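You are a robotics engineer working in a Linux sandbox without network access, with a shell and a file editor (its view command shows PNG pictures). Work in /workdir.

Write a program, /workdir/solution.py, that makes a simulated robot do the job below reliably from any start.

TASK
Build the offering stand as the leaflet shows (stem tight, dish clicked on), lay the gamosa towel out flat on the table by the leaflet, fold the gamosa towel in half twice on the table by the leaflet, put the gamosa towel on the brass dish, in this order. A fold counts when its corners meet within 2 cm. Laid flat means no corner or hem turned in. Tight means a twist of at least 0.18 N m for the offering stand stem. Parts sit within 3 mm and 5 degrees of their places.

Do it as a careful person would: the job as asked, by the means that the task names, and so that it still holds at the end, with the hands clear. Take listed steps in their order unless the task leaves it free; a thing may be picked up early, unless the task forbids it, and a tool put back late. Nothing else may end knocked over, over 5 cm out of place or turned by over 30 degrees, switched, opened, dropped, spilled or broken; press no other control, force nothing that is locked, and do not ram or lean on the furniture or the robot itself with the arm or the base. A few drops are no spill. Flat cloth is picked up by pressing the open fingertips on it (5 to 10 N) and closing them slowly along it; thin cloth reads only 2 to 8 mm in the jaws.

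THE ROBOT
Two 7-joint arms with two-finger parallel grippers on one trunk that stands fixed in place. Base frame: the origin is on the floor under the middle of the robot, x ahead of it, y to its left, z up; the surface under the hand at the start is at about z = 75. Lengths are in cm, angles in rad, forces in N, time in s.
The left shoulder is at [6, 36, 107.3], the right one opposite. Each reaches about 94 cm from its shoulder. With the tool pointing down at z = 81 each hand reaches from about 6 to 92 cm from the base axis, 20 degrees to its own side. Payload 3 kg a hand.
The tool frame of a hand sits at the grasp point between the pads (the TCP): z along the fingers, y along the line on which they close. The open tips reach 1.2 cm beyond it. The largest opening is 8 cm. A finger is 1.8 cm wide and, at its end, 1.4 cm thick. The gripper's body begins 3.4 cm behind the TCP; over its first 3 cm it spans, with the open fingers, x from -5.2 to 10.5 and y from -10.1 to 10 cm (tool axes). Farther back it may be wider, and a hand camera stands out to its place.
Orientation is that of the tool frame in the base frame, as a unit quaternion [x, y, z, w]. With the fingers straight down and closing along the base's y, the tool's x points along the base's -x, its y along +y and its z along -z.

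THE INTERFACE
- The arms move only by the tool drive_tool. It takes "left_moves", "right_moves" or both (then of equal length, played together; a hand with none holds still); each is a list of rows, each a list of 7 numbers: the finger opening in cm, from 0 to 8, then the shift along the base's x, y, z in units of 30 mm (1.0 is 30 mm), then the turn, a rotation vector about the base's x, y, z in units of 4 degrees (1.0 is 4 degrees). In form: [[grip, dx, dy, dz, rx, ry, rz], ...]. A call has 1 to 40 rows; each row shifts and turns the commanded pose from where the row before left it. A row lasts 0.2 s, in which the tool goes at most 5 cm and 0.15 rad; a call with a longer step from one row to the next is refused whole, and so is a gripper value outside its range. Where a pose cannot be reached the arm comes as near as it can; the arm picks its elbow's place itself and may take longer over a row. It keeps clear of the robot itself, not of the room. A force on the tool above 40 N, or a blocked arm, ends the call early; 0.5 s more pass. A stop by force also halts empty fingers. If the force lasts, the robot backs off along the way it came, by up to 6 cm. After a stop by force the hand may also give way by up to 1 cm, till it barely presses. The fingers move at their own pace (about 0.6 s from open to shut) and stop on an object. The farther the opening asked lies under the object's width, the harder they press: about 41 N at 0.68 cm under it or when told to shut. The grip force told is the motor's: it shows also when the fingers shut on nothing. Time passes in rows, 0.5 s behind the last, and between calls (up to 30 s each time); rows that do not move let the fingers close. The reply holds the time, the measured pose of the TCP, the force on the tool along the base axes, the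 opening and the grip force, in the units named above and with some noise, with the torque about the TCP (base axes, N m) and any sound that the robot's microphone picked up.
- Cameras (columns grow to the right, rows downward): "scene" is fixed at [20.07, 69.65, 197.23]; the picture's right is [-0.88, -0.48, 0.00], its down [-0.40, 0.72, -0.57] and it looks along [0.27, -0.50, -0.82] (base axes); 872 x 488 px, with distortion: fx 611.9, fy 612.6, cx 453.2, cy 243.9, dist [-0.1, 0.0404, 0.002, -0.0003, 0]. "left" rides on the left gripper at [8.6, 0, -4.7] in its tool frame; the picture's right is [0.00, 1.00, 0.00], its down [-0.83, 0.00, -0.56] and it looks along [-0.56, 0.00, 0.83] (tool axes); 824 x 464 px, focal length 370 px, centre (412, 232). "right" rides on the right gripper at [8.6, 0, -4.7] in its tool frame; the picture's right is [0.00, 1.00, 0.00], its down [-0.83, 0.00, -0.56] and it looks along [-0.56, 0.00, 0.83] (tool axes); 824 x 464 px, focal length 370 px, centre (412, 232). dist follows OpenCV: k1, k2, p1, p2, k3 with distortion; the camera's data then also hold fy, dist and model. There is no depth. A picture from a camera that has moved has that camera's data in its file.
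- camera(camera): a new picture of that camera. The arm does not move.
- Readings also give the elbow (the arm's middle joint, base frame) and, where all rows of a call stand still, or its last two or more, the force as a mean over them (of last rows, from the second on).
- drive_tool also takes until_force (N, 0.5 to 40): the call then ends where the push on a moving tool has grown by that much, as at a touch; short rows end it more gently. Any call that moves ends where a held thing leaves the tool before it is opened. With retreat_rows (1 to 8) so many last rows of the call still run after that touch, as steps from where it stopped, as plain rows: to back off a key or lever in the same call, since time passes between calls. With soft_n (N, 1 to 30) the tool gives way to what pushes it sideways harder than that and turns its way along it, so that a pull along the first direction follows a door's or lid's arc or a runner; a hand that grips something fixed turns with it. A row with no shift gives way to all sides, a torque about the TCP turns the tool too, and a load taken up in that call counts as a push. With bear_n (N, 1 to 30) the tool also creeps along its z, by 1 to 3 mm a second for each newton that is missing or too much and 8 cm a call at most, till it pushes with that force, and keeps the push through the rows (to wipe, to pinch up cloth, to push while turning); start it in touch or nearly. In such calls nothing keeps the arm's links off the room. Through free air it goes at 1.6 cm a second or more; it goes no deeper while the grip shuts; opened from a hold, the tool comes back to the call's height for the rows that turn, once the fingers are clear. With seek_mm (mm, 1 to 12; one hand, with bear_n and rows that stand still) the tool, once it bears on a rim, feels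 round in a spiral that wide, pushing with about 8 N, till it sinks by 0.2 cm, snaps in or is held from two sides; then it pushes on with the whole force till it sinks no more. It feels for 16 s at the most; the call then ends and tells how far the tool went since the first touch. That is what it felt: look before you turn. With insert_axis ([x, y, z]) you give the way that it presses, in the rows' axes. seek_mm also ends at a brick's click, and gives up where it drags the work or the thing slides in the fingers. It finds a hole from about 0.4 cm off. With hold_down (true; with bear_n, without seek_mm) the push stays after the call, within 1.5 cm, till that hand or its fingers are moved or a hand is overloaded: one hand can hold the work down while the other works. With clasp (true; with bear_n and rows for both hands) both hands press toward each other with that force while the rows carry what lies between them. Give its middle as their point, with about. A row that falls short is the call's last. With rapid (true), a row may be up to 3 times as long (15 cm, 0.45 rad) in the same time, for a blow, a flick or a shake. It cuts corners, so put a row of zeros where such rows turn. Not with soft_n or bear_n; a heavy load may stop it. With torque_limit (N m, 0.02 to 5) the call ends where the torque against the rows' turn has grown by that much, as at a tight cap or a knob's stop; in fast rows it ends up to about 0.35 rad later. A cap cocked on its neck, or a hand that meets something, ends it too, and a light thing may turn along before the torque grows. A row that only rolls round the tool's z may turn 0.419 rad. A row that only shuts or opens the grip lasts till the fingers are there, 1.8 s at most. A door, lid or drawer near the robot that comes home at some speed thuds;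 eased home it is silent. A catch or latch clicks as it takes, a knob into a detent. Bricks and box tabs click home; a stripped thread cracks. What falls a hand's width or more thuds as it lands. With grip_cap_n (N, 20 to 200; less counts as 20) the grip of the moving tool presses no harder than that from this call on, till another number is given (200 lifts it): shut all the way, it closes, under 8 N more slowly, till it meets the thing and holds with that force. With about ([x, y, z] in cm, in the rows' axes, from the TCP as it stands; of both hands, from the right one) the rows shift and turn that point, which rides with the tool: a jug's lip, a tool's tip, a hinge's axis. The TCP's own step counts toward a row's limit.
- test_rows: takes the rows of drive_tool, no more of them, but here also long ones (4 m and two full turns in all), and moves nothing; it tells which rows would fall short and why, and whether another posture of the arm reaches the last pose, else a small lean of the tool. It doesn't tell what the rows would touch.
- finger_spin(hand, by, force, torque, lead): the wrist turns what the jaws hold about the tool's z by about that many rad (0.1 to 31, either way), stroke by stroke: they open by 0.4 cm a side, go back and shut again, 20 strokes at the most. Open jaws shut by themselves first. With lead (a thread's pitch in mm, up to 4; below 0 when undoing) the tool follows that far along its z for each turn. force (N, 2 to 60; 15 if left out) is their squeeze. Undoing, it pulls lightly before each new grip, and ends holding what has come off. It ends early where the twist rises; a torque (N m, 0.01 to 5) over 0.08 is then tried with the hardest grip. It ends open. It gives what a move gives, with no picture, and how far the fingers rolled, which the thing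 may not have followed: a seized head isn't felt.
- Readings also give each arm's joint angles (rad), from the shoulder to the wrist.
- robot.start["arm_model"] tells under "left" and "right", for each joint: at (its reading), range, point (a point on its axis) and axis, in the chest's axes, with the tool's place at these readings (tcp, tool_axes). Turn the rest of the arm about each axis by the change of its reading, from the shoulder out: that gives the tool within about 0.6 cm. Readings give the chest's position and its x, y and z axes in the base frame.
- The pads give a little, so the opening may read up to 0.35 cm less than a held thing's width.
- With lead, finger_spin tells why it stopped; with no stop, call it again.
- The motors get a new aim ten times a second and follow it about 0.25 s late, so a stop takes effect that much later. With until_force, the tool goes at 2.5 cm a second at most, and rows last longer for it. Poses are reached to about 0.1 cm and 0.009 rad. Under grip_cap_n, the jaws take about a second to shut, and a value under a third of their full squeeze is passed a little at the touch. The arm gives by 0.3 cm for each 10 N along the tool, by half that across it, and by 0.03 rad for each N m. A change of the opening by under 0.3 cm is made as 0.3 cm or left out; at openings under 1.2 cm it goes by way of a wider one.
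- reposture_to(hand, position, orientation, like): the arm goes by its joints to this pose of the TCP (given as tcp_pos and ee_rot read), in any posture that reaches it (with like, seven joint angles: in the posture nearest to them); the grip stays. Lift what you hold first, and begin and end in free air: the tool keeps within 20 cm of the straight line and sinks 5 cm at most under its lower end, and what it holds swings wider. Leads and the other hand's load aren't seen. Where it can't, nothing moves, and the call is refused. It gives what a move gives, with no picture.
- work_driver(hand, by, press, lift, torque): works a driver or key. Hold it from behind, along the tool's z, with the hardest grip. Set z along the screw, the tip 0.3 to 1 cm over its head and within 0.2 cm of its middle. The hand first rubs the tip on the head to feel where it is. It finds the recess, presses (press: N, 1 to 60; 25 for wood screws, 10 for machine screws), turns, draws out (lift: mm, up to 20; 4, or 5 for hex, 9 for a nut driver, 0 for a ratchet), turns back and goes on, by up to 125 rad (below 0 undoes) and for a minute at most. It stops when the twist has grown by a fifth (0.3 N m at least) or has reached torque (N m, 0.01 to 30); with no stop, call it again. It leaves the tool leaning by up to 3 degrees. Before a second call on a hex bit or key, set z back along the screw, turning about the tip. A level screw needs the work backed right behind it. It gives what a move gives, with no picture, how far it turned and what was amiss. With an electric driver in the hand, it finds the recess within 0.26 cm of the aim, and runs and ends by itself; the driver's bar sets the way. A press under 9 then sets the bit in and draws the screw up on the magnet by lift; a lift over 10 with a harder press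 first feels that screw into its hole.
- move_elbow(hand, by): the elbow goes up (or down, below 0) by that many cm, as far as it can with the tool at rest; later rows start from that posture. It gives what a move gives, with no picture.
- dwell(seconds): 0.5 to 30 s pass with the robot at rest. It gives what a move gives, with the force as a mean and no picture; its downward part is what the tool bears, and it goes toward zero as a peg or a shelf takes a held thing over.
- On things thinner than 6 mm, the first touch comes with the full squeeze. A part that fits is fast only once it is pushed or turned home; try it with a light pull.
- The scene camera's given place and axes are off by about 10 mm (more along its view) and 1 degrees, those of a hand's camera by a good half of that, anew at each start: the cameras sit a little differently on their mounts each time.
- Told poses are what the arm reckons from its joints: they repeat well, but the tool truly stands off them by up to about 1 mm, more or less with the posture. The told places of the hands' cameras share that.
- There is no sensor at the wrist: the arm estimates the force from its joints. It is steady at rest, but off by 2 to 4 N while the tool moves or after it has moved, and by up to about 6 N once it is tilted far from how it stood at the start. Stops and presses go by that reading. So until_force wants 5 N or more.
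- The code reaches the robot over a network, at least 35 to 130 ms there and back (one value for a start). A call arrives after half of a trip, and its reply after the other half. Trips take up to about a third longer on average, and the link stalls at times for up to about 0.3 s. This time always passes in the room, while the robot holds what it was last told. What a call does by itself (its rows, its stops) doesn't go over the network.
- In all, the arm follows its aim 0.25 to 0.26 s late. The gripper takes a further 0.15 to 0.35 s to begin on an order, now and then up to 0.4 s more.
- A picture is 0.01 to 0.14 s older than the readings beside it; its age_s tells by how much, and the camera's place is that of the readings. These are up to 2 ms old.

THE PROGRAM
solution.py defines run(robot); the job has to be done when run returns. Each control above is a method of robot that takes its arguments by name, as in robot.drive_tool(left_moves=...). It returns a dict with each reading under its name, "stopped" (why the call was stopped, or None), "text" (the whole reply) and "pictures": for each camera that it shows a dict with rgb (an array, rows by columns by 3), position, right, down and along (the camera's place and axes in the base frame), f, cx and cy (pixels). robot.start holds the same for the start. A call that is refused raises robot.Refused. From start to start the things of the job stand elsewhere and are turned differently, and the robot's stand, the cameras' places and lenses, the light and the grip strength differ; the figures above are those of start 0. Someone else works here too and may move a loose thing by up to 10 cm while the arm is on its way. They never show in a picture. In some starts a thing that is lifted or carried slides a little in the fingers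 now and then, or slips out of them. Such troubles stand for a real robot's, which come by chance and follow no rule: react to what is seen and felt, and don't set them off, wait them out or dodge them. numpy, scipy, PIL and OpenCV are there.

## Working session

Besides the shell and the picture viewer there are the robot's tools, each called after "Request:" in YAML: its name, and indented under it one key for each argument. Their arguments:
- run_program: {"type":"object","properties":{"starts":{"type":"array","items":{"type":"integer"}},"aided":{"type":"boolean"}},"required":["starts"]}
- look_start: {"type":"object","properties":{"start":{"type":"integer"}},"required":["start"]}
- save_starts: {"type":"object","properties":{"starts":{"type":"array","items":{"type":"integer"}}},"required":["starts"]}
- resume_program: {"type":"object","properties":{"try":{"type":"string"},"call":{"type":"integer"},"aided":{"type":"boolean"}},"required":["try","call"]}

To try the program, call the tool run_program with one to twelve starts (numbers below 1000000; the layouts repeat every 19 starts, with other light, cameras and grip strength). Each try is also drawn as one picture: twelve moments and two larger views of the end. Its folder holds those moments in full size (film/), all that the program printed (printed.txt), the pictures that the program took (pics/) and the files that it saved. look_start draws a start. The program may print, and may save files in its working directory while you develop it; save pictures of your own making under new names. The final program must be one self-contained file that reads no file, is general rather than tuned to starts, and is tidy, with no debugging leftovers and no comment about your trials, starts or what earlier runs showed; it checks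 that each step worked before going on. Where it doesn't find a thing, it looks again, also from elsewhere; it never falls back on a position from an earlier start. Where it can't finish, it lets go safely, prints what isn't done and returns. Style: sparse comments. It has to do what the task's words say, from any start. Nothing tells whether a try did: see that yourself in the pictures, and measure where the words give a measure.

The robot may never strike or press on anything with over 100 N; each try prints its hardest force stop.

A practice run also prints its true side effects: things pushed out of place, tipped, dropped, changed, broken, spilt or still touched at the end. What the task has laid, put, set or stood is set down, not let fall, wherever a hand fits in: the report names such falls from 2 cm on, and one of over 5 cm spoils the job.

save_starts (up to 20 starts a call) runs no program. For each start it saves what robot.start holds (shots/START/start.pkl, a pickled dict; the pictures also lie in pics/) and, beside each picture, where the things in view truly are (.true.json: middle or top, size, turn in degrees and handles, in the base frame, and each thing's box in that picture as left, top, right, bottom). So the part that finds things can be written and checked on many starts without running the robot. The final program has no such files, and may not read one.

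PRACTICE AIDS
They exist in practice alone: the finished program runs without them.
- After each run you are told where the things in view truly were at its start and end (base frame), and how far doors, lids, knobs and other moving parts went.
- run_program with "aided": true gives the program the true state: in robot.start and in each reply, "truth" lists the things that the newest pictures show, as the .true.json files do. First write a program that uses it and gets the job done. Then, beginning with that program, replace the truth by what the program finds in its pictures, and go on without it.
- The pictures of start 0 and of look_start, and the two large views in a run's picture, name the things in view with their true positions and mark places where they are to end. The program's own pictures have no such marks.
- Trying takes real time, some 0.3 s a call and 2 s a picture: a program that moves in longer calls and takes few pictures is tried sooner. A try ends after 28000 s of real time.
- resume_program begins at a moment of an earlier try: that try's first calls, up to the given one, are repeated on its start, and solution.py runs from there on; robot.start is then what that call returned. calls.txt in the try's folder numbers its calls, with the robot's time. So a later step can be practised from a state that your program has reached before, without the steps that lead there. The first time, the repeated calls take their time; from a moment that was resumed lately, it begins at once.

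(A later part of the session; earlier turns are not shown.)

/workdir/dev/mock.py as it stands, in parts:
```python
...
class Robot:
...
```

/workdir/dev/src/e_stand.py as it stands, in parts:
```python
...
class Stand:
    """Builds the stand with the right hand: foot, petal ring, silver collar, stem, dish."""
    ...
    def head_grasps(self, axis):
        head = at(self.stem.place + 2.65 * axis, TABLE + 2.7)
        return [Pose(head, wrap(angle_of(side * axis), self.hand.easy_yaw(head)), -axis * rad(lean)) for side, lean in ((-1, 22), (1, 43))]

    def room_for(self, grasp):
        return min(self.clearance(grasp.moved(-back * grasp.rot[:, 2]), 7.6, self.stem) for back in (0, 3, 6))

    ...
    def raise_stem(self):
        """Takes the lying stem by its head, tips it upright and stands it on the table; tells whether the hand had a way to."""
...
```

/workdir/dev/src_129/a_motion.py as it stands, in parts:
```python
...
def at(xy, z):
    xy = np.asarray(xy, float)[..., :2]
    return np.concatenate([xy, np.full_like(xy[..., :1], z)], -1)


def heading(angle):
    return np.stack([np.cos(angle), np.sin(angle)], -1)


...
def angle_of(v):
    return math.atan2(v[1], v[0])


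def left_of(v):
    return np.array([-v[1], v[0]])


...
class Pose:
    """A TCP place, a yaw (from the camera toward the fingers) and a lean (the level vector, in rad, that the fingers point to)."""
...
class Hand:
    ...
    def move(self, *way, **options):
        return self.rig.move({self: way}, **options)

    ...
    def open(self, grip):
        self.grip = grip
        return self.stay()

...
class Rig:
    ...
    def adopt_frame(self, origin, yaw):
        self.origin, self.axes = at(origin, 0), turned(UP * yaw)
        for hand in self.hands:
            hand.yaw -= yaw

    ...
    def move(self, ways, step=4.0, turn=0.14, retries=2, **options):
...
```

```bash
cd /workdir/dev; python3 - <<'EOF'
exec(open('/workdir/dev/mock.py').read().split('import traceback')[0])
X0=37.5; rig = Rig(Robot()); rig.adopt_frame(np.array([X0, 0]), 0); S=Stand(rig)
S.dish.place=np.array([21.5,-4]); S.foot.place=np.array([21.4,-30.]); S.stem.place=np.array([10.6,-37.4]); S.loose=[S.dish,S.foot,S.stem]
for a in range(-180,180,15):
    ax=heading(rad(a)); print(a,[round(float(S.room_for(g)),1) for g in S.head_grasps(ax)],[round(float(S.room_for(Pose(at(S.stem.place,77.9),angle_of(s*left_of(ax))))),1) for s in (1,-1)], end=' | ')
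S.close_on=lambda g,*a: S.hand.move(g); S.release=lambda *a,**k: None
S.stem.axis=heading(rad(24)); print(S.raise_stem())
EOF
```

```text
-180 [4.9, 4.7] [1.1, 1.1] | -165 [5.8, 6.0] [-0.1, -0.1] | -150 [6.5, 7.0] [0.4, 0.4] | -135 [6.5, 6.6] [0.3, 0.3] | -120 [5.7, 5.5] [0.3, 0.3] | -105 [4.3, 4.1] [1.5, 1.5] | -90 [2.9, 2.7] [2.6, 1.5] | -75 [1.7, 1.5] [3.7, -0.4] | -60 [0.7, 1.1] [3.9, 0.5] | -45 [0.2, 0.2] [4.0, -0.3] | -30 [-0.5, -1.5] [3.1, 0.3] | -15 [-2.2, -2.6] [2.1, 1.5] | 0 [-0.3, -1.0] [1.1, 1.1] | 15 [-2.1, -1.6] [-0.1, -0.1] | 30 [-1.9, -1.7] [0.4, 0.4] | 45 [-2.9, -0.4] [0.3, 0.3] | 60 [-1.3, -1.9] [0.3, 0.3] | 75 [-1.2, -1.1] [1.5, 1.5] | 90 [-1.8, -1.9] [1.5, 2.6] | 105 [-0.3, -0.3] [-0.4, 3.7] | 120 [0.4, 0.5] [0.5, 3.9] | 135 [1.0, 1.1] [-0.3, 4.0] | 150 [2.1, 2.0] [0.3, 3.1] | 165 [3.5, 3.3] [1.5, 2.1] | True
```

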